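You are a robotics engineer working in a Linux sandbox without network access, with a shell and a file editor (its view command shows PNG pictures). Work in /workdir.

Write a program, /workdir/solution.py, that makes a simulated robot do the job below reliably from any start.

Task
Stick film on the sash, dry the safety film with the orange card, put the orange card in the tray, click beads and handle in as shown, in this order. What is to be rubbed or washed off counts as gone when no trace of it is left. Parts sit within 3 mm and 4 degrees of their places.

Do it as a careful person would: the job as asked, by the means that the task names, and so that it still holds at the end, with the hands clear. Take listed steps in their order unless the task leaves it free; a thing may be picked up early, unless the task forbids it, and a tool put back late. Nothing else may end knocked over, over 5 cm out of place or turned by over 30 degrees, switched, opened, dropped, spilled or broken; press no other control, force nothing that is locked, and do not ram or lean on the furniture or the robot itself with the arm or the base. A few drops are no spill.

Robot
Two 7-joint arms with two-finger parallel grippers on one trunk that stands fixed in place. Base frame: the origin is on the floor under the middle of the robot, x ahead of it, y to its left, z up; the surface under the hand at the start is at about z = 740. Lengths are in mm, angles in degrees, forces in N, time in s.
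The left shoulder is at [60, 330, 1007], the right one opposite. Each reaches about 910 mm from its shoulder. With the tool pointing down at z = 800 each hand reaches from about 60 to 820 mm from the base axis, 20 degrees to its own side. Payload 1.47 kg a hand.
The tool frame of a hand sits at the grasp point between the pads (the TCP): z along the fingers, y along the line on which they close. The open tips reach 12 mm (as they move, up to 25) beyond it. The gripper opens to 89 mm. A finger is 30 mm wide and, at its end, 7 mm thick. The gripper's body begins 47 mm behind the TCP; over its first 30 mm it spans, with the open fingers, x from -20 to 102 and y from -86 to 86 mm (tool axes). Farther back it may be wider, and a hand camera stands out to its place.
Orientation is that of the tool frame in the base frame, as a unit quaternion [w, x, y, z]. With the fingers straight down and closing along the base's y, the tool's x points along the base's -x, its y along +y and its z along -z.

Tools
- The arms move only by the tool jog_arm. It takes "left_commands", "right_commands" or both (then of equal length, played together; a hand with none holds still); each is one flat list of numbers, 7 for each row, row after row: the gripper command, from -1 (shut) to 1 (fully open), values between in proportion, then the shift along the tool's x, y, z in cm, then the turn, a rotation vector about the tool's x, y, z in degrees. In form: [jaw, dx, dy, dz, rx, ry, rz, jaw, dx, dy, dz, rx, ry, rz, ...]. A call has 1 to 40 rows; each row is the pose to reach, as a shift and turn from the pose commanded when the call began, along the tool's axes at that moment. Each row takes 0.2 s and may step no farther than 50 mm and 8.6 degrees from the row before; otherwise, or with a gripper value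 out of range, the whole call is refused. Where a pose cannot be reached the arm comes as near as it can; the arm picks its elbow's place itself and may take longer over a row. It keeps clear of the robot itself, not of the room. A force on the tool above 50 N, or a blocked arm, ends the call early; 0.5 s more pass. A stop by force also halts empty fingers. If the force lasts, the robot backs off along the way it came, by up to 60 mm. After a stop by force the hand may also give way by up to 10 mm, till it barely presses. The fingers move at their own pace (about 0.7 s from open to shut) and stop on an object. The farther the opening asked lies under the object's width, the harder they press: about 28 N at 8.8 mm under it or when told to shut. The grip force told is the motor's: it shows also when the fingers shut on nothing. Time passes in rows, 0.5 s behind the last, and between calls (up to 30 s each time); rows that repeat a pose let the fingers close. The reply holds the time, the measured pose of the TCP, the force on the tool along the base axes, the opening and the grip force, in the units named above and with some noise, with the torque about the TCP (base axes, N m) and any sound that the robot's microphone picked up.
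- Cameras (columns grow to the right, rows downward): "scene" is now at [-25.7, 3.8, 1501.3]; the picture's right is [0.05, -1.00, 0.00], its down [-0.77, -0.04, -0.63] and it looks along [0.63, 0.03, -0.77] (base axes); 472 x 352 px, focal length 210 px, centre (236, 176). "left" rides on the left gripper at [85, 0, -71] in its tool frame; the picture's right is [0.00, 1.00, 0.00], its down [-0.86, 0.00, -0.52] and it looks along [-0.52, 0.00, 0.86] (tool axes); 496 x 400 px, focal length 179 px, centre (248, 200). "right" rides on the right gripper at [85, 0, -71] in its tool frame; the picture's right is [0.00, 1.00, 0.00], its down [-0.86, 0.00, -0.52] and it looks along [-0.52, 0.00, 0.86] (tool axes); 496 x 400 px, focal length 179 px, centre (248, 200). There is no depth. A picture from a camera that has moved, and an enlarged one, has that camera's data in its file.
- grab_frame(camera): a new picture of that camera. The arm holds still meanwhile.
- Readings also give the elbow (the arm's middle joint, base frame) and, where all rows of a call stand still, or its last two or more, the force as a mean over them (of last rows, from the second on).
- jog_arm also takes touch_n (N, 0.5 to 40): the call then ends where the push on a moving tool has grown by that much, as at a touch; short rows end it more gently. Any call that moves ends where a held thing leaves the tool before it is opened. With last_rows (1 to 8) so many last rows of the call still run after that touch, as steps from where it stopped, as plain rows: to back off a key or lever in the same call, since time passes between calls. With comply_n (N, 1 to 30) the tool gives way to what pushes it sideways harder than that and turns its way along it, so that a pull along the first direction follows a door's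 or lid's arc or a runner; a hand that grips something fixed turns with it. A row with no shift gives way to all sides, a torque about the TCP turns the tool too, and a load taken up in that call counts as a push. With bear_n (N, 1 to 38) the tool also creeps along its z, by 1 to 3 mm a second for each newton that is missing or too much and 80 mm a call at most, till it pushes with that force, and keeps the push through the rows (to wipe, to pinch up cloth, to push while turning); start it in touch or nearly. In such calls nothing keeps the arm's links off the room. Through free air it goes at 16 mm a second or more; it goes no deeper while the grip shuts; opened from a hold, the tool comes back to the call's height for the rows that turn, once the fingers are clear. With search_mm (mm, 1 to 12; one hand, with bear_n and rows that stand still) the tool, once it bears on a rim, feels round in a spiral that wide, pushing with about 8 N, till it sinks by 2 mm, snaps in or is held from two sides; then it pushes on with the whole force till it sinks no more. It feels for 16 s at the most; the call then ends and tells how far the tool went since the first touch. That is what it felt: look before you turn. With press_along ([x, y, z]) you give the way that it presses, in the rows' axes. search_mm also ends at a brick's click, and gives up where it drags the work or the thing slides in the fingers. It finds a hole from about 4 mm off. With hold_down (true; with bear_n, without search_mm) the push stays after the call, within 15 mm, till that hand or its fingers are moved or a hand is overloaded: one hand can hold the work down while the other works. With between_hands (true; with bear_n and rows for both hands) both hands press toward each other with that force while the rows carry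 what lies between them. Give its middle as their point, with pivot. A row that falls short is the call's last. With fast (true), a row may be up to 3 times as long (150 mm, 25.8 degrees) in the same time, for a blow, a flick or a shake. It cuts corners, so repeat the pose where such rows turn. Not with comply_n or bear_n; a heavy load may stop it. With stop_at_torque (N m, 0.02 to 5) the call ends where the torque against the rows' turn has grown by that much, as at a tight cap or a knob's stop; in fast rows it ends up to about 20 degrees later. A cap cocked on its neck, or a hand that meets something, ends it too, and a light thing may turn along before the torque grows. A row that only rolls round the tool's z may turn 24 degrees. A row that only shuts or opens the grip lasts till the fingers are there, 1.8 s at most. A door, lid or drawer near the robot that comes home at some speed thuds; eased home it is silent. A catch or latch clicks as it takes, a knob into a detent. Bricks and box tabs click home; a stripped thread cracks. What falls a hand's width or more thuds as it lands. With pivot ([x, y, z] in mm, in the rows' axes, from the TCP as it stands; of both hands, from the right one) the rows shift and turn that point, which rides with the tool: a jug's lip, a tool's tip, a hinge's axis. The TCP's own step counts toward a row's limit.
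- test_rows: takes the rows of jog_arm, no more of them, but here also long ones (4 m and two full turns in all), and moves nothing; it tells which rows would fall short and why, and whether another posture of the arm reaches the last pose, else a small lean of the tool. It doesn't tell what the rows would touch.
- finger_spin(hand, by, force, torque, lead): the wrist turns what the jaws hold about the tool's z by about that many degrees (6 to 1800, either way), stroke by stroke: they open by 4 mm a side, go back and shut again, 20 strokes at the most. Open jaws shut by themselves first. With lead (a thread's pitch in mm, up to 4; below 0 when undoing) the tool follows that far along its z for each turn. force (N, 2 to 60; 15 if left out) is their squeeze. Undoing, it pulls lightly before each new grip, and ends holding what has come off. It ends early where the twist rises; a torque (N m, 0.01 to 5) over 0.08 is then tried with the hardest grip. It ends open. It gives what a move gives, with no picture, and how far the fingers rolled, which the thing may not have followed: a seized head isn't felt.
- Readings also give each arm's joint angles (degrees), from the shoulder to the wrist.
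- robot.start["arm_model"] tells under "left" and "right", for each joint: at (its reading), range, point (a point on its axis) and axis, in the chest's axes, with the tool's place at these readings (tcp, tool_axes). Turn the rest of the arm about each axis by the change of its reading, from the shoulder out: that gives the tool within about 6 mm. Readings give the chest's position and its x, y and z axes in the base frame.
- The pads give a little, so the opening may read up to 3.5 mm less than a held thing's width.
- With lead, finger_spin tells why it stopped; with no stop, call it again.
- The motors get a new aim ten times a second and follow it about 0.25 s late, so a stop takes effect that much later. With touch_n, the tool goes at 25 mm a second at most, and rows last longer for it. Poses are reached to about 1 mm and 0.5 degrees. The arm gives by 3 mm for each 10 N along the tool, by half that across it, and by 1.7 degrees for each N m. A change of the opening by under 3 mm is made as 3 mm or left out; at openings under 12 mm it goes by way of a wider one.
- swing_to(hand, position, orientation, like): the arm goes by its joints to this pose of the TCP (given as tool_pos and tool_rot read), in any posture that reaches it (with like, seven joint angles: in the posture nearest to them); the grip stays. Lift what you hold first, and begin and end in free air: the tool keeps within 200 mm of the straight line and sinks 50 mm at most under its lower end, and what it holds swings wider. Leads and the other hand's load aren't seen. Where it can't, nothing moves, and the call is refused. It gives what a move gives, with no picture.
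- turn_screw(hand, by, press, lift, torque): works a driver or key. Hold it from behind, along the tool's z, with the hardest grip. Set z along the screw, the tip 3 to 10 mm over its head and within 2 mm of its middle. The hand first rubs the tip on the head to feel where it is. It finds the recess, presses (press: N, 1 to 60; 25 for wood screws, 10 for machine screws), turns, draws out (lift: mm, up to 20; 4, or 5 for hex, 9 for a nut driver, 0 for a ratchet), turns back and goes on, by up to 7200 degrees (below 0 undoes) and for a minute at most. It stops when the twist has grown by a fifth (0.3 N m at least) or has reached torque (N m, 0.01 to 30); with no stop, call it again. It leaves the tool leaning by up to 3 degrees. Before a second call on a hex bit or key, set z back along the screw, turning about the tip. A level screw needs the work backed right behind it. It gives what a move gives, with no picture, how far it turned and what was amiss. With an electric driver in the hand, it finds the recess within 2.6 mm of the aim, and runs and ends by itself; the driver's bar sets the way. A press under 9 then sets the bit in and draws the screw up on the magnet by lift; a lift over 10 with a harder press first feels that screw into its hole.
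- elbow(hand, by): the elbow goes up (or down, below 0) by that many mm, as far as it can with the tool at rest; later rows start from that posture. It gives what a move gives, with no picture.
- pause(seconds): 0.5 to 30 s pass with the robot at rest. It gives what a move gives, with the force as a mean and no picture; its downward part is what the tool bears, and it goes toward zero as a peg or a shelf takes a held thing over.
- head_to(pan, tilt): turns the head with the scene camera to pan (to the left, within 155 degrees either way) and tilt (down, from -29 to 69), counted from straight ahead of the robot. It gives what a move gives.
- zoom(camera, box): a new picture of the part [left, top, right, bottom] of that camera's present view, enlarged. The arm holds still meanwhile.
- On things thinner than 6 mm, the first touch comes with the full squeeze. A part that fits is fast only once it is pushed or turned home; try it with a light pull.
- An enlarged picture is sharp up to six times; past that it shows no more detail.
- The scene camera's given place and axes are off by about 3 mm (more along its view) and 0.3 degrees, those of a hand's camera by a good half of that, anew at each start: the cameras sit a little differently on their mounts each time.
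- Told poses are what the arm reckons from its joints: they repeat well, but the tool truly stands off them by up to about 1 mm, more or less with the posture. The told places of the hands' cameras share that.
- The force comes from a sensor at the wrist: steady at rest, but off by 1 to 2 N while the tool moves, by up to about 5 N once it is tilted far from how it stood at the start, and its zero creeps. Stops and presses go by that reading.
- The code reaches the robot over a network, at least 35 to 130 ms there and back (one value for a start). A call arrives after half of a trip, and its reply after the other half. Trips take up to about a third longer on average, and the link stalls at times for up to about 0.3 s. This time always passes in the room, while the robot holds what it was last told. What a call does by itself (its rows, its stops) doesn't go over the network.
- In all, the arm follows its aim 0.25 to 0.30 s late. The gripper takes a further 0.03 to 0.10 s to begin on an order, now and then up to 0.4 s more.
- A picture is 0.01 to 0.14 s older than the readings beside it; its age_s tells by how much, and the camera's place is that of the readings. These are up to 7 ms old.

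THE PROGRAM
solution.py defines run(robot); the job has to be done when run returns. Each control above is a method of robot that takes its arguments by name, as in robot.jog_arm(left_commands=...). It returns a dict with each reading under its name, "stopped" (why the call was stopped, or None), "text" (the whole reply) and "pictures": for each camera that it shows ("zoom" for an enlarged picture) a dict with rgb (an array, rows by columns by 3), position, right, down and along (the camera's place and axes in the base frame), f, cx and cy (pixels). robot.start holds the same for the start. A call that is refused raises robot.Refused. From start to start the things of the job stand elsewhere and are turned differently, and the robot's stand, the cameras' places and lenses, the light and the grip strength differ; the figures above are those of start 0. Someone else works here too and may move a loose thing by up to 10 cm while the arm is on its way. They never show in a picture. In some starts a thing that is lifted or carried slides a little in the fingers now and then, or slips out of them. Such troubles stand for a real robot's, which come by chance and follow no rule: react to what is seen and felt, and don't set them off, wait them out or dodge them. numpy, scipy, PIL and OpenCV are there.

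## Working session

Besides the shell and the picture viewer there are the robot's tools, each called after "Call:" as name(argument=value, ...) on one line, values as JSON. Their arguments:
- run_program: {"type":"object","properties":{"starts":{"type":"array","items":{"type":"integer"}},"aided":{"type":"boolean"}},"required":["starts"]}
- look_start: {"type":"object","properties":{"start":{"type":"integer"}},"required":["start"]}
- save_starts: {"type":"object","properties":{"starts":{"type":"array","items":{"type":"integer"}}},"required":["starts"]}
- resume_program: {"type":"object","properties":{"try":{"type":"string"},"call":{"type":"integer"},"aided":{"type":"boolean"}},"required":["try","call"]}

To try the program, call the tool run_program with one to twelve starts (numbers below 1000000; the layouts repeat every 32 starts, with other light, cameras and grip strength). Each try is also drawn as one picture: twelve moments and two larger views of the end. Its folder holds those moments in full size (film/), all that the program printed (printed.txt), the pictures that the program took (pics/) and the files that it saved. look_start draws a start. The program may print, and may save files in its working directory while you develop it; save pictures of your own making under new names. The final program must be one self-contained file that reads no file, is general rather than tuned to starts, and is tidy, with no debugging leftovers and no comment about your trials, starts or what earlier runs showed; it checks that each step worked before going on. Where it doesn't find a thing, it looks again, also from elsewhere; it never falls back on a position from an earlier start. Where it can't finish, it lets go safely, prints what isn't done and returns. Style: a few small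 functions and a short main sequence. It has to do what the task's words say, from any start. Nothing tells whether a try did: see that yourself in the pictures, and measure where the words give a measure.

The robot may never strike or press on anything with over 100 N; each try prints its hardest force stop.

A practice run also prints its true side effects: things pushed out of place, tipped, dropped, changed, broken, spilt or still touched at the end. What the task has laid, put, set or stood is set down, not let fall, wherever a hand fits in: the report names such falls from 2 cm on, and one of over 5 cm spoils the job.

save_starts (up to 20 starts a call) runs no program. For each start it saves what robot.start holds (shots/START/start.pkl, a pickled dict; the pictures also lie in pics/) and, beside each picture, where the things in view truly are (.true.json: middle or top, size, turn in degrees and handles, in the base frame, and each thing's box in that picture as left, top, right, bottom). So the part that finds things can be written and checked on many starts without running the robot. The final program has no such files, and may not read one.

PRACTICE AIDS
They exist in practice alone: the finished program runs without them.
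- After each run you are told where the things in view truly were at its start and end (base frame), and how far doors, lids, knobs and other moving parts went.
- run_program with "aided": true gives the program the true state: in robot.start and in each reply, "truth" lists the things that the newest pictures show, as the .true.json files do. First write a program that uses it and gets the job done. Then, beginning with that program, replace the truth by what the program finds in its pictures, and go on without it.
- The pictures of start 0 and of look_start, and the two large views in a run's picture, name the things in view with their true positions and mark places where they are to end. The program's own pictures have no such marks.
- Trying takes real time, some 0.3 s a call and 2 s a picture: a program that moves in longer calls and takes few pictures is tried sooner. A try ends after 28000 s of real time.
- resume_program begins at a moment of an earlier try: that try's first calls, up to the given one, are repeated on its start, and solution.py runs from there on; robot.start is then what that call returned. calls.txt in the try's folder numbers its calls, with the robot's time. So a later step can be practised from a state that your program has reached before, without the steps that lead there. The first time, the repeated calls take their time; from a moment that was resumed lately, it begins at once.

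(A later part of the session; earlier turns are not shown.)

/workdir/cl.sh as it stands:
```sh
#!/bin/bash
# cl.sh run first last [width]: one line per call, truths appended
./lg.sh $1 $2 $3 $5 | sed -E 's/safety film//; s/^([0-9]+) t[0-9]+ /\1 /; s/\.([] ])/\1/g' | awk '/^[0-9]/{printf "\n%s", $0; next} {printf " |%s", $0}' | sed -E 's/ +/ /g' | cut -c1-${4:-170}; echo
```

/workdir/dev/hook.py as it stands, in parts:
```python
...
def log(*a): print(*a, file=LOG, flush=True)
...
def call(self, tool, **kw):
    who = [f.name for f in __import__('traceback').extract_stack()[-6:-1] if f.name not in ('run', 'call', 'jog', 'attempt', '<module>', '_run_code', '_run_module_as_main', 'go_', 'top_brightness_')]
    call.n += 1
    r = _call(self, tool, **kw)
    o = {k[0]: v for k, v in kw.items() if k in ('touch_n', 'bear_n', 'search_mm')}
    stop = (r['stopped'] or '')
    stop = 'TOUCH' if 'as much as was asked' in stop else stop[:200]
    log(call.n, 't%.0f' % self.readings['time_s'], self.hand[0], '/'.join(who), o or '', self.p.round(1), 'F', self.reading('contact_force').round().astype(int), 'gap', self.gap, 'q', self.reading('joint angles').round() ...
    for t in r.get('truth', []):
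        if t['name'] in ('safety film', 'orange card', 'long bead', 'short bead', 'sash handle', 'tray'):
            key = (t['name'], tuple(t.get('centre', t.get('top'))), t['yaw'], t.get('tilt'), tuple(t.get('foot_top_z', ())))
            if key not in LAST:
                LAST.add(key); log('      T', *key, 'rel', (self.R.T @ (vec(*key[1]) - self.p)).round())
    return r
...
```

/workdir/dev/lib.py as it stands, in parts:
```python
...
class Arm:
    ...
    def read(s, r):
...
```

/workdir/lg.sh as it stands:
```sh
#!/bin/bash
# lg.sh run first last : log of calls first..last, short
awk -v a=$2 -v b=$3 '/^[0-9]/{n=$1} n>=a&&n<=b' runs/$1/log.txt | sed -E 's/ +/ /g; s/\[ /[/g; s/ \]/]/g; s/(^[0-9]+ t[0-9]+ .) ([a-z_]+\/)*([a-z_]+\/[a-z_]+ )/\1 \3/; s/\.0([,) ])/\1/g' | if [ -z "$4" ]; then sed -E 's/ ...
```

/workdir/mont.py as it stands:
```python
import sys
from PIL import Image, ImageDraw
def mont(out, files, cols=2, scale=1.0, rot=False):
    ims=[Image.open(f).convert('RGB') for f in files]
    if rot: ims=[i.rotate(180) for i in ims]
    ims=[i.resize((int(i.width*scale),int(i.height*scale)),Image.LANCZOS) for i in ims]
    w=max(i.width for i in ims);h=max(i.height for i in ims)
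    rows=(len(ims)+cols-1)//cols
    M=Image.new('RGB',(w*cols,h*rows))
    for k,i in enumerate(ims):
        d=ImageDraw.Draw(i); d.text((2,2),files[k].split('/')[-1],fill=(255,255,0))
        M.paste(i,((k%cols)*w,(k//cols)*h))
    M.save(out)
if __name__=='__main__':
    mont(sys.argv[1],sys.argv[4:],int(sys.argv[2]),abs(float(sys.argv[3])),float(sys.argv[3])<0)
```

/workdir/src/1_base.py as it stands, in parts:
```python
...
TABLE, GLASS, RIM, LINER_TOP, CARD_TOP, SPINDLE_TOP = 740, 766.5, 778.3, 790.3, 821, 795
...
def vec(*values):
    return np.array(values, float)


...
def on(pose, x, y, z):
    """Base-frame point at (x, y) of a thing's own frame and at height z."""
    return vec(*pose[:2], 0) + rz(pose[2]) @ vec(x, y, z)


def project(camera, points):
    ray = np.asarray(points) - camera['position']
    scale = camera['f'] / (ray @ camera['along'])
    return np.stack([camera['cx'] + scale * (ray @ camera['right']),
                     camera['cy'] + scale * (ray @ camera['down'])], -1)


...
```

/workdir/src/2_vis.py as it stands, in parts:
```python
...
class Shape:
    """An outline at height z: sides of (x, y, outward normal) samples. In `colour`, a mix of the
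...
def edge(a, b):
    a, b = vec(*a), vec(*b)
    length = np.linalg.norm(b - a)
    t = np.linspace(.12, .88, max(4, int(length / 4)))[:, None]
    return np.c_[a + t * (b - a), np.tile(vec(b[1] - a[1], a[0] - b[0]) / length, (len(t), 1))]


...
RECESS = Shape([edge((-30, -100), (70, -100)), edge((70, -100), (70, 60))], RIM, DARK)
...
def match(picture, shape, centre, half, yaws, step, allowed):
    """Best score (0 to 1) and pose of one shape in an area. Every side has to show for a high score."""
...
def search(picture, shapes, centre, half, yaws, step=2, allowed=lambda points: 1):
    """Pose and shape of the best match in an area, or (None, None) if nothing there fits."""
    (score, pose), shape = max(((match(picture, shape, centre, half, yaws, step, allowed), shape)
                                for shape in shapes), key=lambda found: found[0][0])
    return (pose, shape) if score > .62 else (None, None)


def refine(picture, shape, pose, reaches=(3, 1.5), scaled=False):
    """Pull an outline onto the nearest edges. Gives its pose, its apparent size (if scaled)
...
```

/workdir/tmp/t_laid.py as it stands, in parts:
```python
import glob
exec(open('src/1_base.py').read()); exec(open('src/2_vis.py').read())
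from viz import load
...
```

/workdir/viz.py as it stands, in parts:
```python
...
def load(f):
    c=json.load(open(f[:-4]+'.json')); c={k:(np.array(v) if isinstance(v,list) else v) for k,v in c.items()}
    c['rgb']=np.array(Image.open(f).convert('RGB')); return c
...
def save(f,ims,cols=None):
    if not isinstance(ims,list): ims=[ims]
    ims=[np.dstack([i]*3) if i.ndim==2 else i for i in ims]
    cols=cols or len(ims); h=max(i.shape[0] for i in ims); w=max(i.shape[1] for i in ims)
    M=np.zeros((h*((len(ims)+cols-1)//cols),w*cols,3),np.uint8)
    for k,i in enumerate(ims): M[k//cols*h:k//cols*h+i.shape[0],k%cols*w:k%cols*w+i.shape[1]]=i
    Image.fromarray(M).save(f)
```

```bash
cd /workdir && for s in 4 10; do echo "== $s"; n=$(grep -m1 -n "lay_film" runs/043_start$s/log.txt | cut -d: -f1); sed -n "$n,\$p" runs/043_start$s/log.txt | grep -v "refine\|match" | sed -E 's/ +/ /g; s/\[ /[/g; s/ \]/]/g; s/ q \[[^]]*\]//; s/stick_film\///; s/safety film//' | cut -c1-150 | tail -48; done; ls runs/043_start4 runs/043_start4/pics
```

```text
== 4
38 t69 l lay_film/go [529.4 4.6 850.2] F [0 0 0] gap 0.5 
 T  (589.0, -55.0, 808.0) -95.0 37 (766.0, 849.0) rel [-60. -9. 72.]
39 t71 l lay_film/go [528.6 15.4 818.5] F [0 0 0] gap 0.5 
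 T  (588.0, -50.0, 792.0) -92.0 18 (766.0, 817.0) rel [-65. 14. 64.]
40 t72 l lay_film/go [529.1 18.5 812.2] F [0 -1 0] gap 0.5 
 T  (588.0, -48.0, 789.0) -91.0 13 (766.0, 811.0) rel [-67. 20. 60.]
41 t74 l lay_film/feel {'t': 2} [529. 18.9 804.8] F [0 -1 0] gap 0.5 TOUCH
 T  (588.0, -47.0, 785.0) -90.0 8 (766.0, 803.0) rel [-66. 23. 58.]
42 t76 r align_film/look_down/swing [541.2 -71.8 930.3] F [0 0 0] gap 88.8 
43 t78 r align_film/look_down/go [540.1 -69.6 928.9] F [0 0 0] gap 88.8 
 T  (588.0, -47.0, 785.0) -90.0 9 (766.0, 803.0) rel [18. -22. 151.]
44 t78 r align_film/look_down/picture [540.1 -69.6 928.9] F [0 0 0] gap 88.8 
45 t78 r align_film/picture [540.1 -69.6 928.9] F [0 0 0] gap 88.8 
 ALIGN [-1.84 2.89 -0.1 0.84]
46 t79 l align_film/go [529.5 18.7 804.7] F [-3 2 0] gap 0.5 
 T  (589.0, -47.0, 785.0) -90.0 8 (766.0, 803.0) rel [-66. 23. 58.]
47 t79 r align_film/picture [540.1 -69.6 929.] F [0 0 0] gap 88.8 
 ALIGN [-1.7 2.84 -0.28 0.86]
48 t80 l align_film/go [532.1 13.9 804.2] F [-2 1 0] gap 0.5 
 T  (592.0, -52.0, 785.0) -90.0 6 (766.0, 803.0) rel [-67. 23. 58.]
49 t80 r align_film/picture [540.2 -69.8 929.] F [0 0 0] gap 88.8 
 T  (592.0, -52.0, 785.0) -90.0 7 (766.0, 803.0) rel [22. -18. 152.]
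 ALIGN [1.13 -6.87 0.31 0.51]
50 t81 l align_film/go [530.7 19.1 805.1] F [0 -2 0] gap 0.5 
 T  (590.0, -47.0, 785.0) -91.0 7 (766.0, 804.0) rel [-66. 22. 59.]
51 t81 r align_film/picture [540.2 -69.8 928.9] F [0 0 0] gap 88.8 
 ALIGN [-1.1 2.58 -0.35 0.9]
52 t82 l align_film/go [532.1 18.5 805.] F [0 0 0] gap 0.5 
 T  (592.0, -48.0, 785.0) -90.0 7 (766.0, 804.0) rel [-67. 22. 59.]
53 t82 r align_film/picture [540.2 -69.7 929.] F [0 0 0] gap 88.8 
 ALIGN [0.83 2.3 0.11 0.78]
54 t83 l align_film/go [530.7 15.4 805.2] F [0 0 0] gap 0.5 
 T  (591.0, -51.0, 785.0) -90.0 7 (766.0, 804.0) rel [-67. 23. 59.]
55 t83 r align_film/picture [540.1 -69.6 929.] F [0 0 0] gap 88.8 
 ALIGN [-0.39 -6.88 0.07 0.7]
56 t84 l align_film/go [530.4 19.4 805.8] F [-1 -3 0] gap 0.5 
 T  (589.0, -47.0, 785.0) -91.0 8 (766.0, 804.0) rel [-66. 21. 59.]
57 t85 l align_film/go [530.4 19.5 805.8] F [-2 -6 0] gap 0.5 
58 t86 l align_film/go [530.4 19.3 805.5] F [0 -10 0] gap 0.5 
59 t86 r align_film/picture [540.2 -69.9 928.9] F [0 0 0] gap 88.8 
 T  (590.0, -47.0, 785.0) -91.0 8 (766.0, 804.0) rel [20. -23. 151.]
 ALIGN [-1.36 2.6 -0.34 0.87]
60 t87 l align_film/go [531.3 19.2 804.7] F [-2 -7 0] gap 0.5 
 T  (591.0, -47.0, 785.0) -90.0 7 (766.0, 803.0) rel [-66. 22. 58.]
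61 t87 r align_film/picture [540.1 -69.8 929.] F [0 0 0] gap 88.8 
 ALIGN [-0.23 2.67 -0.12 0.87]
62 t88 l align_film/go [532.9 18.9 804.1] F [-1 -4 0] gap 0.5 
 T  (592.0, -47.0, 785.0) -90.0 7 (766.0, 803.0) rel [-67. 23. 57.]
== 10
40 t75 l lay_film/go [529.6 -79.7 811.7] F [0 0 0] gap 0.4 
 T  (586.0, -150.0, 789.0) -92.0 15 (766.0, 811.0) rel [-70. 19. 58.]
41 t76 l lay_film/feel {'t': 2} [529.4 -80.4 803.] F [0 0 0] gap 0.4 
 T  (587.0, -151.0, 785.0) -90.0 8 (766.0, 803.0) rel [-70. 23. 56.]
42 t78 r align_film/look_down/swing [541.5 -170.1 929.5] F [0 0 0] gap 88.8 
 T  (588.0, -151.0, 785.0) -90.0 8 (766.0, 803.0) rel [16. -20. 151.]
43 t79 r align_film/look_down/go [541. -170.9 928.9] F [0 0 0] gap 88.8 
44 t79 r align_film/look_down/picture [541. -170.9 928.9] F [0 0 0] gap 88.8 
45 t79 r align_film/picture [541. -170.9 928.9] F [0 0 0] gap 88.8 
 ALIGN [-3.16 8.56 -0.2 0.78]
46 t80 l align_film/go [531.7 -82.8 802.2] F [-6 10 2] gap 0.4 
 T  (590.0, -152.0, 784.0) -90.0 7 (766.0, 802.0) rel [-70. 24. 55.]
47 t81 l align_film/go [531.7 -83.3 802.1] F [-11 22 3] gap 0.8 
 T  (590.0, -152.0, 784.0) -90.0 6 (766.0, 802.0) rel [-70. 24. 55.]
48 t82 l align_film/go [532.6 -83.2 800.8] F [-14 30 2] gap 1.2 
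 T  (590.0, -152.0, 784.0) -90.0 3 (766.0, 801.0) rel [-70. 25. 53.]
 SHORT 6.8 mm 1.3 deg
49 t82 r align_film/picture [540.9 -170.1 929.3] F [0 0 0] gap 88.8 
 T  (590.0, -152.0, 784.0) -90.0 2 (766.0, 801.0) rel [17. -17. 152.]
 ALIGN [-0.75 -6.7 -0.16 0.68]
50 t83 l align_film/go [535.2 -95.7 805.1] F [0 0 0] gap 0.4 
 T  (592.0, -159.0, 786.0) -92.0 32 (766.0, 805.0) rel [-62. 20. 57.]
51 t84 l align_film/go [532.1 -78.5 801.5] F [-1 -3 0] gap 0.8 
 T  (591.0, -148.0, 784.0) -90.0 2 (766.0, 801.0) rel [-71. 25. 55.]
52 t84 r align_film/picture [541.1 -171. 928.9] F [0 0 0] gap 88.8 
 ALIGN [-0.13 2.5 -0.04 0.84]
53 t85 l align_film/go [532.3 -78.5 801.1] F [-2 0 0] gap 0.8 
54 t85 r align_film/picture [541.1 -170.9 929.] F [0 0 0] gap 88.8 
 ALIGN [0.5 2.37 0.01 0.75]
55 t86 l align_film/go [532.7 -79.5 800.4] F [-2 3 0] gap 0.8 
 T  (591.0, -148.0, 783.0) -90.0 0 (766.0, 800.0) rel [-70. 25. 54.]
56 t86 r align_film/picture [541.1 -170.9 929.] F [0 0 0] gap 88.8 
 T  (591.0, -148.0, 783.0) -90.0 1 (766.0, 800.0) rel [18. -22. 153.]
 ALIGN [0.46 2.38 0.1 0.7]
57 t86 l align_film/go [532.7 -79.8 800.5] F [-3 6 1] gap 0.8 
58 t86 r align_film/picture [541. -170.7 929.] F [0 0 0] gap 88.8 
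 ALIGN [0.49 2.31 0.19 0.62]
59 t88 l align_film/go [533.2 -80.6 800.7] F [-4 8 1] gap 0.8 
 T  (592.0, -149.0, 784.0) -90.0 0 (766.0, 801.0) rel [-70. 26. 53.]
60 t88 r align_film/picture [541. -170.7 929.] F [0 0 0] gap 88.8 
 ALIGN [0.63 2.03 0.38 0.78]
61 t88 l align_film/go [533.3 -80.6 800.9] F [-3 9 1] gap 0.8 
62 t88 r align_film/picture [541.1 -170.7 929.] F [0 0 0] gap 88.8 
 ALIGN [0.63 2.12 0.35 0.89]
63 t90 l align_film/go [533. -87.5 802.5] F [3 -1 1] gap 0.8 
 T  (592.0, -153.0, 784.0) -90.0 23 (766.0, 802.0) rel [-67. 24. 55.]
64 t90 l align_film/go [532.9 -83.9 800.3] F [2 0 1] gap 0.8 
 T  (592.0, -151.0, 783.0) -89.0 16 (766.0, 800.0) rel [-69. 26. 54.]
runs/043_start4:
calls.txt
film
film.png
log.txt
pics
printed.txt
solution.py

runs/043_start4/pics:
000_left.json
000_left.png
000_right.json
000_right.png
000_scene.json
000_scene.png
005_scene.json
005_scene.png
008_zoom.json
008_zoom.png
012_zoom.json
012_zoom.png
017_zoom.json
017_zoom.png
020_zoom.json
020_zoom.png
024_zoom.json
024_zoom.png
028_zoom.json
028_zoom.png
056_zoom.json
056_zoom.png
057_zoom.json
057_zoom.png
060_zoom.json
060_zoom.png
062_zoom.json
062_zoom.png
064_zoom.json
064_zoom.png
066_zoom.json
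066_zoom.png
068_zoom.json
068_zoom.png
073_zoom.json
073_zoom.png
075_zoom.json
075_zoom.png
```

```bash
cd /workdir && python3 mont.py tmp/m.png 3 0.9 runs/043_start4/pics/0{57,60,62,64,66,68}_zoom.png && python3 -c "
from PIL import Image; print(Image.open('tmp/m.png').size)"; cat viz.py
```

```text
(1338, 720)
import json,numpy as np,cv2,glob
from PIL import Image
exec(open('/workdir/dev/lib.py').read())
np.set_printoptions(precision=2,suppress=True,linewidth=160)
def load(f):
    c=json.load(open(f[:-4]+'.json')); c={k:(np.array(v) if isinstance(v,list) else v) for k,v in c.items()}
    c['rgb']=np.array(Image.open(f).convert('RGB')); return c
def ortho(c,xr,yr,z,s=2.,grid=10):
    xs=np.arange(xr[1],xr[0],-1/s); ys=np.arange(yr[1],yr[0],-1/s)
    X,Y=np.meshgrid(xs,ys,indexing='ij')
    uv=(project(c,np.stack([X,Y,0*X+z],-1))-.5).astype(np.float32)
    im=cv2.remap(c['rgb'],uv[...,0],uv[...,1],cv2.INTER_CUBIC)
    if grid:
        for x in range(int(np.ceil(xr[0]/grid)*grid),int(xr[1]),grid):
            r=int(round((xr[1]-x)*s)); im[min(r,im.shape[0]-1),::4]=(0,255,255); cv2.putText(im,str(x),(0,r-1),0,.35,(255,255,0))
        for y in range(int(np.ceil(yr[0]/grid)*grid),int(yr[1]),grid):
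            r=int(round((yr[1]-y)*s)); im[::4,min(r,im.shape[1]-1)]=(0,255,255)
            if y%(2*grid)==0: cv2.putText(im,str(y),(r,10),0,.35,(255,255,0))
    return im
def save(f,ims,cols=None):
    if not isinstance(ims,list): ims=[ims]
    ims=[np.dstack([i]*3) if i.ndim==2 else i for i in ims]
    cols=cols or len(ims); h=max(i.shape[0] for i in ims); w=max(i.shape[1] for i in ims)
    M=np.zeros((h*((len(ims)+cols-1)//cols),w*cols,3),np.uint8)
    for k,i in enumerate(ims): M[k//cols*h:k//cols*h+i.shape[0],k%cols*w:k%cols*w+i.shape[1]]=i
    Image.fromarray(M).save(f)
```

View /workdir/tmp/m.png

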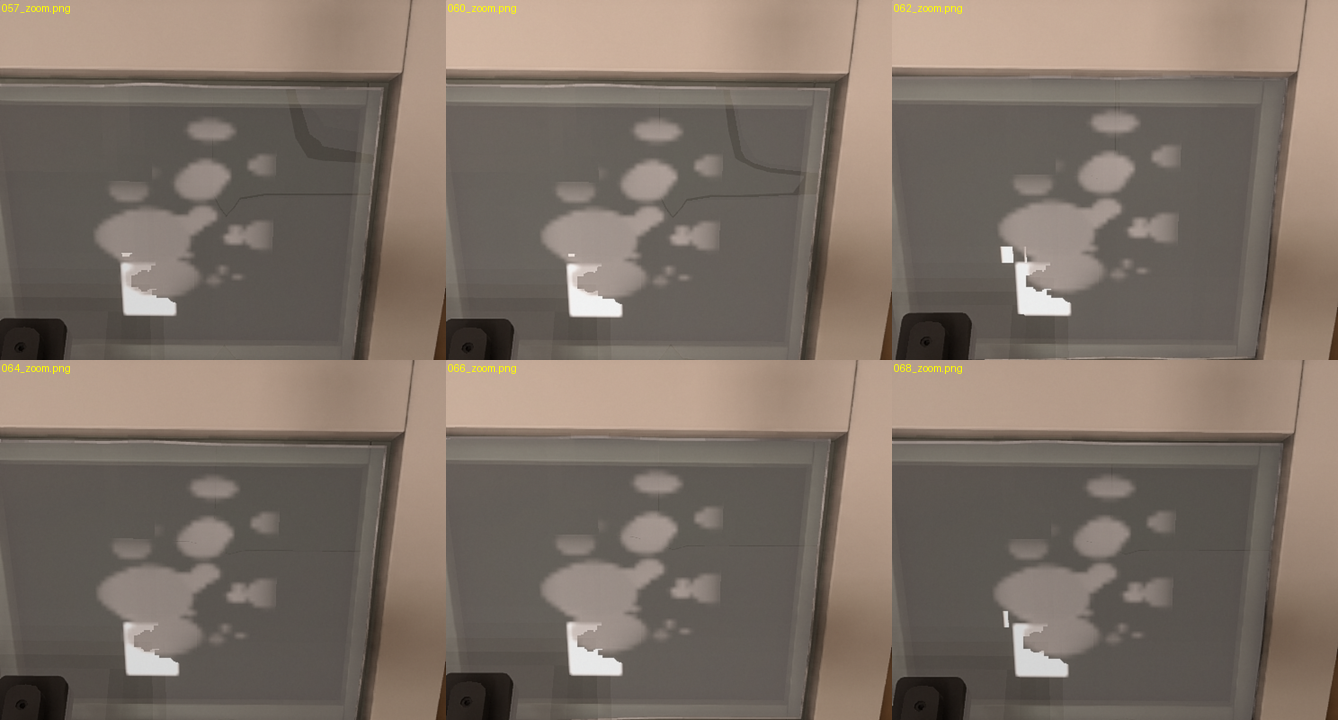

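```bash
cd /workdir && cat > tmp/prof.py <<'E'
import sys,re
sys.path.insert(0,'/workdir')
from viz import *
exec(open('src/1_base.py').read()); exec(open('src/2_vis.py').read())
import glob
def strip(pic,rec):
    # right edge: rows = x along, cols = y across ; far edge
    t=np.arange(-14,14,.125)
    a=np.arange(-30,68,.5)
    P=np.array([[on(rec,x,-98+d,GLASS+.5) for d in t] for x in a])
    Q=np.array([[on(rec,68-d,y,GLASS+.5) for d in t] for y in np.arange(-98,60,.8)[:len(a)]])
    out=[]
    for M in (P,Q):
        uv=(project(pic,M)-.5).astype(np.float32)
        im=cv2.remap(pic['rgb'],uv[...,0],uv[...,1],cv2.INTER_CUBIC)
        im=np.clip((im.astype(float)-40)*2,0,255).astype(np.uint8)
        for d in (-10,-5,-2,0,2,5,10): im[:4,int((d+14)*8)]=(255,255,0)
        out.append(im)
    return np.vstack(out)
ims=[]
for f in sys.argv[2:]:
    pic=load(f)
    s=int(re.search(r'start(\d+)',f).group(1))
    best=None
    for x0 in (540,590,640):
      for y0 in (0,-50,-100,-150):
        if np.hypot(pic['position'][0]-x0-20,pic['position'][1]-y0+20)<20: best=(x0,y0)
    rec=refine(pic,RECESS,vec(*best,0),(5,3,1.5))[0]
    im=strip(pic,rec); cv2.putText(im,'%d %s'%(s,f[-12:-9]),(120,30),0,.5,(255,255,0)); ims.append(im)
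save(sys.argv[1],ims,7)
E
ls runs/043_start10/pics | grep png | tr '\n' ' '; python3 tmp/prof.py tmp/m.png runs/043_start4/pics/0{57,60,62,64,66,68,73}_zoom.png $(ls runs/043_start10/pics/*_zoom.png | tail -8 | head -7)
```

```text
000_left.png 000_right.png 000_scene.png 005_scene.png 008_zoom.png 012_zoom.png 017_zoom.png 021_zoom.png 024_zoom.png 028_zoom.png 056_zoom.png 057_zoom.png 062_zoom.png 065_zoom.png 067_zoom.png 069_zoom.png 071_zoom.png 074_zoom.png 076_zoom.png 
```

View /workdir/tmp/m.png

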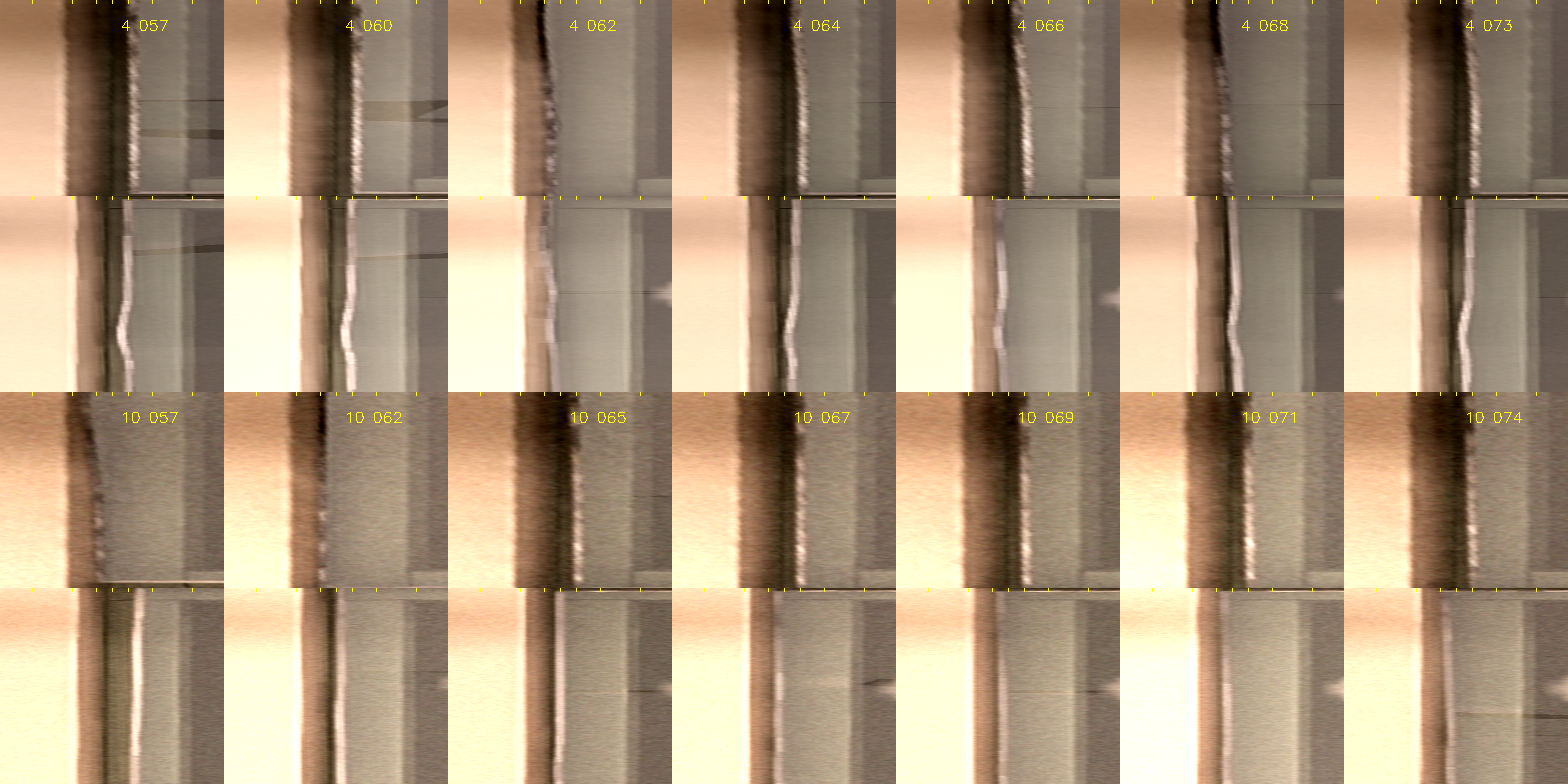

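```bash
cd /workdir && cat > tmp/ev.py <<'E'
import sys,re
sys.path.insert(0,'/workdir')
from viz import *
exec(open('src/1_base.py').read()); exec(open('src/2_vis.py').read())
import glob
NEW=[Shape([edge((-30, -98), (68, -98)), edge((68, -98), (68, 60))], GLASS + .5, c) for c in ((-1,0,1.6),(-1.2,0,1.6))]
for d in sys.argv[1:]:
    L=open(d+'/log.txt').read().split('\n')
    zs=sorted(glob.glob(d+'/pics/*_zoom.png')); k=-1; T=None; items=[]
    for i,l in enumerate(L):
        m=re.match(r'\s+T safety film \(([^)]*)\) (\S+)',l)
        if m: T=m.group(1)+' '+m.group(2)
        if re.match(r'\d+ t\d+ . \S*picture ',l): k+=1
        if 'ALIGN' in l or 'FINAL' in l: items.append((zs[k],l.split('[')[1][:-1].split(),T,l.split()[0]))
    print(d)
    for f,old,T,w in items:
        pic=load(f)
        for x0 in (540,590,640):
          for y0 in (0,-50,-100,-150):
            if np.hypot(pic['position'][0]-x0-20,pic['position'][1]-y0+20)<24: best=(x0,y0)
        rec=refine(pic,RECESS,vec(*best,0),(5,3,1.5))[0]
        t=vec(*map(float,T.replace(',',' ').split()))
        print(' ',w[0],f[-12:-9],'true',t[:2]-best,t[3]+90,'old',vec(*map(float,old)).round(1),*[np.r_[r[0]-rec,r[2]].round(1) for r in [refine(pic,s,rec+(-2,2,0),(8,3,1.5)) for s in NEW]])
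E
python3 tmp/ev.py runs/043_start{2,4,5,6,7,8,9,10}
```

```text
runs/043_start2
  A 056 true [-1.  1.] 0.0 old [-0.9  1.2  0.1  0.8] [-1.2  0.5 -0.   1. ] [-1.2  0.5 -0.   1. ]
  A 059 true [0. 0.] 0.0 old [1.9 0.3 0.  0.8] [ 2.6 -0.6 -0.   1. ] [ 2.6 -0.6 -0.   1. ]
  A 061 true [-2. -1.] 0.0 old [-2.9  0.1 -0.1  0.7] [-2.3 -0.7 -0.   1. ] [-2.3 -0.8  0.   1. ]
  A 063 true [ 1. -1.] 0.0 old [ 0.6  0.1 -0.2  0.8] [ 1.1 -0.6 -0.1  1. ] [ 1.1 -0.7 -0.1  1. ]
  F 101 true [1. 0.] 0.0 old [-1.8 -2.8 -5.7  0.3] [ 1.3 -0.4 -0.1  1. ] [ 1.3 -0.4 -0.   1. ]
runs/043_start4
  A 057 true [-2.  3.] 0.0 old [-1.8  2.9 -0.1  0.8] [-1.1  2.1 -0.2  1. ] [-1.1  2.2 -0.2  1. ]
  A 060 true [-1.  3.] 0.0 old [-1.7  2.8 -0.3  0.9] [-1.   2.1 -0.2  1. ] [-1.   2.1 -0.2  1. ]
  A 062 true [ 2. -2.] 0.0 old [ 1.1 -6.9  0.3  0.5] [ 1.7 -1.5  0.8  1. ] [ 1.8 -1.7  0.6  1. ]
  A 064 true [0. 3.] -1.0 old [-1.1  2.6 -0.4  0.9] [-0.4  1.7 -0.2  1. ] [-0.4  1.7 -0.2  1. ]
  A 066 true [2. 2.] 0.0 old [0.8 2.3 0.1 0.8] [1.3 1.4 0.2 1. ] [1.4 1.4 0.2 1. ]
  A 068 true [ 1. -1.] 0.0 old [-0.4 -6.9  0.1  0.7] [ 0.3 -1.4  0.1  1. ] [ 0.2 -1.4  0.1  1. ]
  A 073 true [0. 3.] -1.0 old [-1.4  2.6 -0.3  0.9] [-0.5  1.8 -0.3  1. ] [-0.5  1.8 -0.4  1. ]
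  A 075 true [1. 3.] 0.0 old [-0.2  2.7 -0.1  0.9] [ 0.3  1.7 -0.   1. ] [ 0.4  1.8 -0.   1. ]
runs/043_start5
  A 056 true [-1.  1.] -1.0 old [-1.2  1.6 -0.7  0.8] [-0.4  0.9 -0.8  1. ] [-0.4  0.9 -0.8  1. ]
  A 058 true [-1.  1.] 0.0 old [-1.2  1.7 -0.4  0.8] [-0.4  0.9 -0.4  1. ] [-0.4  0.9 -0.4  1. ]
  A 060 true [-1.  1.] 0.0 old [-1.3  1.7 -0.4  0.8] [-0.5  1.  -0.5  1. ] [-0.5  1.  -0.5  1. ]
  A 063 true [0. 1.] 0.0 old [-0.8  1.5  0.1  0.8] [0.  0.8 0.  1. ] [0.  0.8 0.  1. ]
  A 065 true [0. 0.] 0.0 old [-0.6  1.3  0.1  0.8] [ 0.1  0.5 -0.   1. ] [ 0.1  0.5 -0.   1. ]
  F 101 true [ 1. -1.] 1.0 old [ 0.9 -0.3  0.6  0.7] [ 1.4 -0.9  0.4  1. ] [ 1.4 -0.9  0.4  1. ]
runs/043_start6
  A 056 true [-2.  1.] 0.0 old [-2.2  0.6 -0.1  0.7] [-1.4  0.  -0.2  1. ] [-1.4  0.  -0.2  1. ]
  A 059 true [-2.  1.] 0.0 old [-2.   0.6 -0.3  0.7] [-1.2  0.  -0.4  1. ] [-1.2  0.  -0.4  1. ]
  A 061 true [-1.  0.] 0.0 old [-1.9  0.6 -0.4  0.7] [-1.2 -0.  -0.4  1. ] [-1.2 -0.  -0.4  1. ]
  A 063 true [-1.  0.] 0.0 old [-1.9  0.7 -0.3  0.8] [-1.2 -0.  -0.4  1. ] [-1.2 -0.  -0.4  1. ]
  A 066 true [ 2. -1.] 0.0 old [ 0.9 -6.9  0.6  0.5] [ 1.5 -1.9  0.4  0.9] [ 1.5 -1.9  0.5  1. ]
  A 068 true [1. 3.] 0.0 old [-0.2  2.3 -0.4  0.9] [ 0.4  1.5 -0.4  1. ] [ 0.4  1.5 -0.4  1. ]
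  A 070 true [1. 3.] 0.0 old [ 0.2  2.6 -0.2  0.8] [ 0.8  1.7 -0.1  1. ] [ 0.8  1.8 -0.1  1. ]
  A 073 true [2. 2.] 0.0 old [0.7 1.5 0.4 0.8] [1.4 0.7 0.5 1. ] [1.4 0.7 0.5 1. ]
runs/043_start7
  A 058 true [0. 1.] 0.0 old [-1.6  1.6  0.4  0.8] [-0.7  0.5  0.5  1. ] [-0.7  0.5  0.5  1. ]
  A 060 true [1. 0.] 0.0 old [ 0.1  0.4 -0.2  0.5] [ 0.7 -0.7 -0.1  1. ] [ 0.7 -0.7 -0.1  1. ]
  F 099 true [0. 0.] 0.0 old [-0.3  0.2  0.1  0.8] [ 0.5 -0.6  0.1  1. ] [ 0.5 -0.6  0.1  1. ]
runs/043_start8
  A 057 true [1. 1.] 1.0 old [-0.9  1.5  0.8  0.8] [-0.1  0.6  0.7  1. ] [-0.1  0.6  0.7  1. ]
  A 059 true [2. 2.] 0.0 old [1.  2.  0.3 0.8] [1.6 1.1 0.3 1. ] [1.6 1.1 0.3 1. ]
  A 062 true [2. 1.] 1.0 old [0.3 1.4 0.7 0.8] [1.  0.6 0.7 1. ] [1.  0.6 0.7 1. ]
  A 064 true [2. 0.] 0.0 old [ 0.9  0.4 -0.1  0.6] [ 1.5 -0.6  0.   1. ] [ 1.5 -0.6  0.1  1. ]
  F 103 true [2. 0.] 0.0 old [ 1.  -0.5  0.4  0.6] [ 1.7 -0.9  0.   1. ] [ 1.6 -1.1  0.1  1. ]
runs/043_start9
  A 057 true [1. 1.] 1.0 old [-0.1  1.4  0.9  0.8] [0.6 0.7 0.8 1. ] [0.6 0.7 0.8 1. ]
  A 060 true [1. 2.] 1.0 old [-0.1  1.4  0.8  0.7] [0.6 0.7 0.6 1. ] [0.6 0.7 0.6 1. ]
  A 062 true [1. 2.] 1.0 old [-0.1  1.4  0.8  0.7] [0.6 0.7 0.6 1. ] [0.6 0.7 0.6 1. ]
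  A 064 true [1. 1.] 1.0 old [-0.   1.4  0.6  0.7] [0.6 0.7 0.5 1. ] [0.6 0.7 0.5 1. ]
  A 066 true [1. 1.] 1.0 old [-0.1  1.4  0.6  0.7] [0.5 0.6 0.5 1. ] [0.6 0.6 0.6 1. ]
  A 068 true [1. 1.] 0.0 old [0.  1.3 0.3 0.7] [0.7 0.7 0.2 1. ] [0.7 0.6 0.2 1. ]
  F 106 true [1. 1.] 0.0 old [ 0.5  1.4 -0.4  0.8] [ 1.1  0.6 -0.4  1. ] [ 1.1  0.6 -0.4  1. ]
runs/043_start10
  A 057 true [-2. -1.] 0.0 old [-3.2  8.6 -0.2  0.8] [-2.3 -1.9 -0.1  0.9] [-2.4 -2.  -0.1  1. ]
  A 062 true [ 0. -2.] 0.0 old [-0.8 -6.7 -0.2  0.7] [ 0.2 -1.5 -0.2  1. ] [ 0.2 -1.6 -0.2  1. ]
  A 065 true [1. 2.] 0.0 old [-0.1  2.5 -0.   0.8] [ 0.7  1.5 -0.   1. ] [ 0.7  1.5 -0.   1. ]
  A 067 true [1. 2.] 0.0 old [0.5 2.4 0.  0.8] [ 1.3  1.5 -0.1  1. ] [ 1.3  1.5 -0.1  1. ]
  A 069 true [1. 2.] 0.0 old [0.5 2.4 0.1 0.7] [1.2 1.5 0.  1. ] [1.2 1.5 0.  1. ]
  A 071 true [1. 2.] 0.0 old [0.5 2.3 0.2 0.6] [1.2 1.5 0.1 1. ] [1.3 1.5 0.1 1. ]
  A 074 true [2. 1.] 0.0 old [0.6 2.  0.4 0.8] [1.4 1.2 0.3 1. ] [1.4 1.2 0.3 1. ]
  A 076 true [2. 1.] 0.0 old [0.6 2.1 0.4 0.9] [1.4 1.2 0.3 1. ] [1.4 1.2 0.3 1. ]
```

```bash
cd /workdir && cat runs/043_start2/printed.txt; n=$(grep -E "^[0-9]+ .*press_home" runs/043_start2/log.txt | head -1 | cut -d' ' -f1); ./cl.sh 043_start2 $((n-48)) $((n+14)) 210
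```

```text
FAILED 375.0 the bead did not click in
FAILED 402.0 the bead is not to be seen
FAILED 428.9 the bead is not to be seen
GAVE UP gave up

187 r look_down/picture [483 -299.1 1072.3] F [0 0 0] gap 19.9 | match 0.44 [434.9 -100.1 96] 750 | match 0.50 [438.9 -106.1 98] 759
188 r look_down/swing [632.8 -270.4 1072.9] F [0 0 0] gap 19.9 
189 r look_down/go [632 -269.1 1073] F [0 0 0] gap 19.9 
190 r look_down/picture [632 -269.1 1073] F [0 0 0] gap 19.9 | match 0.87 [766.9 -136.1 74] 750 | match 0.59 [764.9 -138.1 72] 759
191 r hover/grip [632 -269.4 1073] F [0 0 0] gap 60 
192 r hover/swing [745.7 -142.2 897.1] F [0 0 0] gap 60 
193 r hover/go [756.2 -139.4 834.7] F [0 0 0] gap 60 
194 r hover/picture [756.2 -139.4 834.7] F [0 0 0] gap 60 | match 0.90 [766.4 -136.6 74] 750 | match 0.23 [767.9 -126.1 74] 759 | refine [766.64 -136.76 73.84] 1 1.0
195 r pick/grip [755.2 -139.3 834.3] F [0 0 0] gap 28.8 
196 r pick/go [760.1 -138.2 793.3] F [0 0 0] gap 28.8 
197 r pick/feel {'t': 3} [763.9 -137.6 769] F [0 0 0] gap 28.8 
198 r pick/grip [763.9 -137.5 769] F [0 0 0] gap 20.4 | T long bead (767, -136, 746) -106 90 (740, 751) rel [1 -0 23]
199 r rise/go [763.8 -137.7 797.4] F [0 0 0] gap 20.4 | T long bead (767, -136, 774) -106 90 (768, 780) rel [1 -0 24]
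200 r rise/go [686.6 -158.6 910.7] F [0 0 0] gap 20.4 | T long bead (690, -157, 887) -106 90 (882, 893) rel [1 -0 24]
201 r turn_bead/swing [472.4 -128.6 953.1] F [0 0 0] gap 20.4 | T long bead (470, -130, 930) 90 90 (924, 936) rel [-0 -0 23]
202 r turn_bead/go [472.5 -128.7 953.1] F [0 0 0] gap 20.4 | T long bead (470, -131, 930) 90 90 (924, 936) rel [1 -0 23]
203 l turn_bead/grip [300.2 450.3 1050.3] F [0 1 0] gap 49.9 
204 l turn_bead/swing [470.1 58.3 960.3] F [0 0 0] gap 49.9 
205 l turn_bead/go [470.1 8.6 929.2] F [0 1 0] gap 49.9 
206 l turn_bead/feel {'t': 3} [469.7 -31.2 930.4] F [0 0 0] gap 49.9 | T long bead (470, -130, 931) 90 90 (924, 937) rel [-1 0 99]
207 l turn_bead/grip [469.7 -31.3 930.4] F [1 0 0] gap 19.9 | T long bead (470, -130, 930) 90 90 (924, 937) rel [0 0 99]
208 r turn_bead/grip [472.4 -128.3 953.7] F [0 0 0] gap 50.4 | T long bead (469, -130, 930) 90 90 (924, 937) rel [0 1 24]
209 r turn_bead/go [472.6 -128.3 987.9] F [0 0 0] gap 50.4 
210 r turn_bead/go [469.4 -130.3 993.7] F [0 0 0] gap 50.4 
211 l turn_bead/go [470.7 -31.2 930.5] F [0 0 0] gap 19.9 | T long bead (471, -130, 930) 90 90 (924, 937) rel [0 0 99]
212 l turn_bead/go [469.6 -31.8 929.3] F [0 0 0] gap 19.9 | T long bead (470, -131, 929) 91 0 (919, 939) rel [-0 -0 99]
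213 r top_brightness/picture [469.7 -130.2 994] F [0 0 0] gap 50.4 | brightness 4.88
214 l turn_bead/go [469.8 -31.3 930.2] F [0 0 0] gap 19.9 
215 l turn_bead/go [470.1 -32.3 930.2] F [0 0 0] gap 19.9 | T long bead (470, -131, 930) 89 180 (920, 940) rel [-0 -0 99]
216 r top_brightness/picture [469.6 -130.2 994] F [0 0 0] gap 50.4 | brightness 3.74
217 l turn_bead/go [470.3 -31.1 930.4] F [0 0 0] gap 19.9 | T long bead (470, -130, 931) 90 90 (925, 937) rel [-0 -1 99]
218 l turn_bead/go [469.8 -31.5 929.4] F [0 0 0] gap 19.9 | T long bead (469, -130, 929) 90 0 (919, 939) rel [-1 -0 99]
219 r turn_bead/grip [469.7 -130.4 993.9] F [0 0 0] gap 36.5 | T long bead (470, -130, 929) 90 0 (919, 939) rel [-0 -0 65]
220 r turn_bead/go [470.3 -129.8 957.6] F [0 0 0] gap 36.5 
221 r turn_bead/go [470 -129.6 957.9] F [0 0 0] gap 36.5 
222 r turn_bead/grip [469.9 -129.4 958] F [-1 0 0] gap 11.3 
223 l turn_bead/grip [470.2 -31.3 929.3] F [0 0 0] gap 43.9 
224 l turn_bead/go [469.4 38.4 930] F [0 0 0] gap 43.9 
225 l park/swing [300.1 450.3 1050.5] F [0 0 0] gap 43.9 
226 r seat_bead/swing [508.8 -3.6 906.3] F [0 0 0] gap 10.8 | T long bead (509, -1, 877) 90 6 (857, 897) rel [0 -0 29]
227 r seat_bead/go [531.3 13.1 835.7] F [0 0 0] gap 10.8 | T long bead (531, 15, 807) 90 6 (787, 826) rel [1 0 29]
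228 r seat_bead/feel {'t': 3} [532.9 13.3 816.4] F [0 0 0] gap 10.8 | T long bead (533, 16, 787) 90 6 (768, 807) rel [0 -0 30]
229 r seat_bead/feel {'t': 3} [532.2 -3.7 817.4] F [0 0 0] gap 10.8 TOUCH | T long bead (532, -1, 788) 90 6 (768, 808) rel [0 0 30]
230 r seat_bead/go [532.5 0.3 807.2] F [0 0 0] gap 10.8 | T long bead (532, 0, 778) 90 0 (768, 788) rel [0 0 29]
231 r seat_bead/feel {'t': 3} [525.9 -0.2 806.8] F [0 0 0] gap 10.8 | T long bead (526, -1, 777) 90 0 (767, 788) rel [1 -0 30]
232 r seat_bead/feel {'t': 3} [526.2 -0.1 806.8] F [0 -1 0] gap 10.8 snap TOUCH | T long bead (526, 0, 777) 90 0 (767, 788) rel [-0 0 30]
233 r seat_bead/press {'b': 26} [526.7 0.2 806.5] F [-11 -8 26] gap 10.8 | T (592, -1, 767) -90 0 (766, 767) rel [1 -65 40] | T long bead (526, 0, 777) 90 0 (767, 787) rel [0 1 29]
234 r seat_bead/press {'b': 30} [526.7 0.2 806.5] F [-13 -10 31] gap 10.8 
235 r press_home/grip [526.6 0.2 806.4] F [0 0 0] gap 18.7 
236 r press_home/go [525.5 0 808.5] F [0 0 0] gap 19.2 
237 r press_home/go [526.8 -0.6 826.8] F [0 0 0] gap 18.7 
238 r press_home/grip [527.2 0.7 826.6] F [0 0 0] gap 0 
239 r press_home/go [526.4 -0.2 818.9] F [0 0 0] gap 0 
240 r press_home/feel {'t': 3} [526.3 -0.6 812.4] F [0 0 0] gap 0 TOUCH
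241 r press_home/press {'b': 28} [526.5 -0.6 812.2] F [-13 -9 28] gap 0 
242 r press_home/press {'b': 36} [526.8 -0.8 812.2] F [-16 -11 35] gap 0 
243 r fit_bead/grip [527.1 -0.9 812.2] F [0 0 0] gap 19.9 
244 r rise/go [525.8 0.1 821] F [0 0 0] gap 19.9 
245 r rise/go [526.8 -2.2 842.1] F [0 0 0] gap 19.9 
246 r rise/go [526.9 -1.2 910.1] F [0 0 0] gap 19.9 
247 r free_hands/grip [527.1 -0.8 910.7] F [0 0 0] gap 28.1 
248 r park/swing [299.9 -450.3 1049.7] F [0 0 0] gap 28.1 
249 l free_hands/grip [300 449.7 1050] F [0 0 0] gap 52.1 
```

```bash
cd /workdir && cat runs/043_start7/printed.txt; n=$(grep -E "^[0-9]+ .*drag_clear" runs/043_start7/log.txt | head -1 | cut -d' ' -f1); ./cl.sh 043_start7 $((n-7)) $((n+50)) 230
```

```text
FAILED 382.8 there was no room for a finger beside the bead
FAILED 435.5 the gasket of the bead cannot be made out
GAVE UP the gasket of the bead cannot be made out

233 r hover/grip [431.3 -399.4 1073.1] F [0 0 0] gap 60.1 
234 r hover/swing [586.7 -269.3 895.9] F [0 0 0] gap 60.1 
235 r hover/go [587 -269.6 831.4] F [0 0 0] gap 60.1 
236 r hover/picture [587 -269.6 831.4] F [0 0 0] gap 60.1 | match 0.90 [587.8 -271.7 177] 750 | match 0.33 [604.3 -253.7 178] 759 | refine [588.49 -271.2 177.28] 1 1.0
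237 r pick/grip [586.9 -269.6 831.2] F [0 0 0] gap 29.3 
238 r pick/go [589 -272 791.5] F [0 0 1] gap 29.3 
239 r pick/feel {'t': 3} [588.6 -271 773] F [0 0 1] gap 29.3 TOUCH
240 r drag_clear/press {'b': 10} [588.8 -269.7 772.5] F [-3 1 10] gap 29.5 
241 r drag_clear/go [588.2 -271.3 797] F [0 0 0] gap 29.3 
242 r drag_clear/go [588.6 -269.9 802.5] F [0 0 0] gap 29.3 
243 r drag_clear/grip [588.9 -269.7 802.5] F [0 0 0] gap 0 
244 r drag_clear/go [588.8 -270.6 789] F [0 0 0] gap 0 
245 r drag_clear/feel {'t': 3} [587.8 -272 774.5] F [0 0 0] gap 0 TOUCH | T short bead (588, -273, 745) 130 90 (740, 751) rel [0 1 29]
246 r drag_clear/press {'b': 3} [587.5 -293.6 774.4] F [0 1 3] gap 0 | T short bead (588, -293, 745) -93 90 (740, 751) rel [1 -0 29]
247 r free_hands/grip [587.5 -294.6 775] F [-1 0 6] gap 7.6 | T short bead (588, -292, 745) 88 90 (740, 751) rel [0 -2 30]
248 r rise/go [587.2 -294.2 803] F [0 0 0] gap 8 | T short bead (588, -292, 745) -93 90 (740, 751) rel [1 -2 58]
249 r rise/go [586.9 -293.9 909.8] F [0 0 0] gap 8 
250 r park/swing [299.8 -450.5 1050.1] F [0 0 0] gap 8 
251 l free_hands/grip [299.7 449.6 1049.8] F [0 0 0] gap 51.9 
252 l park/swing [299.7 449.6 1049.8] F [0 1 0] gap 51.9 
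253 r look_down/swing [429.4 -400 1073.1] F [0 0 0] gap 8 
254 r look_down/go [431.4 -399.6 1072.2] F [0 0 0] gap 8 
255 r look_down/picture [431.4 -399.6 1072.2] F [0 0 0] gap 8 | match 0.88 [586.8 -289.7 176] 750 | match 0.77 [470.8 -367.7 0] 759
256 r hover/grip [431.5 -399.6 1072.2] F [0 0 0] gap 60.1 
257 r hover/swing [586.2 -289.5 894.8] F [0 0 0] gap 60.1 
258 r hover/go [587.6 -289.7 832.8] F [0 1 0] gap 60.1 
259 r hover/picture [587.6 -289.7 832.8] F [0 1 0] gap 60.1 | match 0.90 [587.8 -291.7 177] 750 | match 0.25 [584.8 -291.7 178] 759 | refine [588.24 -291.28 177.14] 1 1.0
260 r pick/grip [587.3 -290.1 831.9] F [0 0 0] gap 29.3 
261 r pick/go [588.5 -290.9 791.2] F [0 0 0] gap 29.3 
262 r pick/feel {'t': 3} [587.5 -291.2 765.7] F [0 0 0] gap 29.3 
263 r pick/grip [588.6 -291.5 766.1] F [0 0 1] gap 20 | T short bead (588, -291, 745) -86 90 (740, 751) rel [-1 -0 21]
264 r rise/go [587.2 -291.3 796.1] F [0 0 0] gap 20 | T short bead (587, -291, 776) 22 90 (770, 781) rel [-0 -0 20]
265 r rise/go [586.8 -290.9 909.4] F [0 0 0] gap 20 | T short bead (586, -291, 889) 8 90 (884, 895) rel [-1 0 20]
266 r turn_bead/swing [469.4 -130.3 950.5] F [0 0 0] gap 20 | T short bead (470, -129, 930) -146 90 (924, 936) rel [-1 -0 21]
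267 r turn_bead/go [470.6 -130.5 950.2] F [0 0 0] gap 20 | T short bead (471, -129, 930) -143 90 (924, 935) rel [-1 -0 20]
268 l turn_bead/grip [299.7 449.6 1049.7] F [0 0 0] gap 48.9 | T short bead (471, -129, 930) -144 90 (924, 936) rel [172 579 118]
269 l turn_bead/swing [470.2 16.4 959.8] F [0 0 0] gap 48.9 
270 l turn_bead/go [470.9 -32.6 930.3] F [0 0 0] gap 48.9 | T short bead (471, -129, 930) -145 90 (924, 936) rel [0 -1 96]
271 l turn_bead/feel {'t': 3} [469.5 -73.3 929.8] F [0 0 0] gap 48.9 
272 l turn_bead/grip [470.8 -72.2 929.6] F [3 0 0] gap 20 | T short bead (470, -129, 930) -116 90 (924, 936) rel [-0 -1 57]
273 r turn_bead/grip [470.1 -130.8 950.3] F [0 0 0] gap 50 | T short bead (468, -130, 930) -106 90 (924, 936) rel [-1 2 20]
274 r turn_bead/go [469.4 -130.3 985.1] F [0 1 0] gap 50 | T short bead (468, -130, 930) -104 90 (924, 936) rel [-0 2 55]
275 r turn_bead/go [470.8 -130.7 993.5] F [0 0 0] gap 50 
276 l turn_bead/go [469.8 -73.1 930.6] F [0 0 0] gap 20 | T short bead (469, -130, 931) -103 90 (925, 937) rel [-0 -1 57]
277 l turn_bead/go [470.1 -73.1 930.1] F [0 0 0] gap 20 | T short bead (470, -130, 931) -180 0 (920, 941) rel [-0 1 57]
278 r top_brightness/picture [470.7 -130.7 993.2] F [0 0 0] gap 50 | brightness 4.85
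279 l turn_bead/go [470 -73.4 929.7] F [0 0 0] gap 20 | T short bead (469, -130, 927) -89 90 (918, 937) rel [3 -1 57]
280 l turn_bead/go [469.8 -72.8 930.1] F [0 0 0] gap 20 | T short bead (466, -129, 931) -4 180 (921, 941) rel [4 -1 56]
281 r top_brightness/picture [470.7 -130.7 993.2] F [0 0 0] gap 50 | T short bead (466, -130, 931) -4 180 (921, 941) rel [-1 5 62] | brightness 4.61
```

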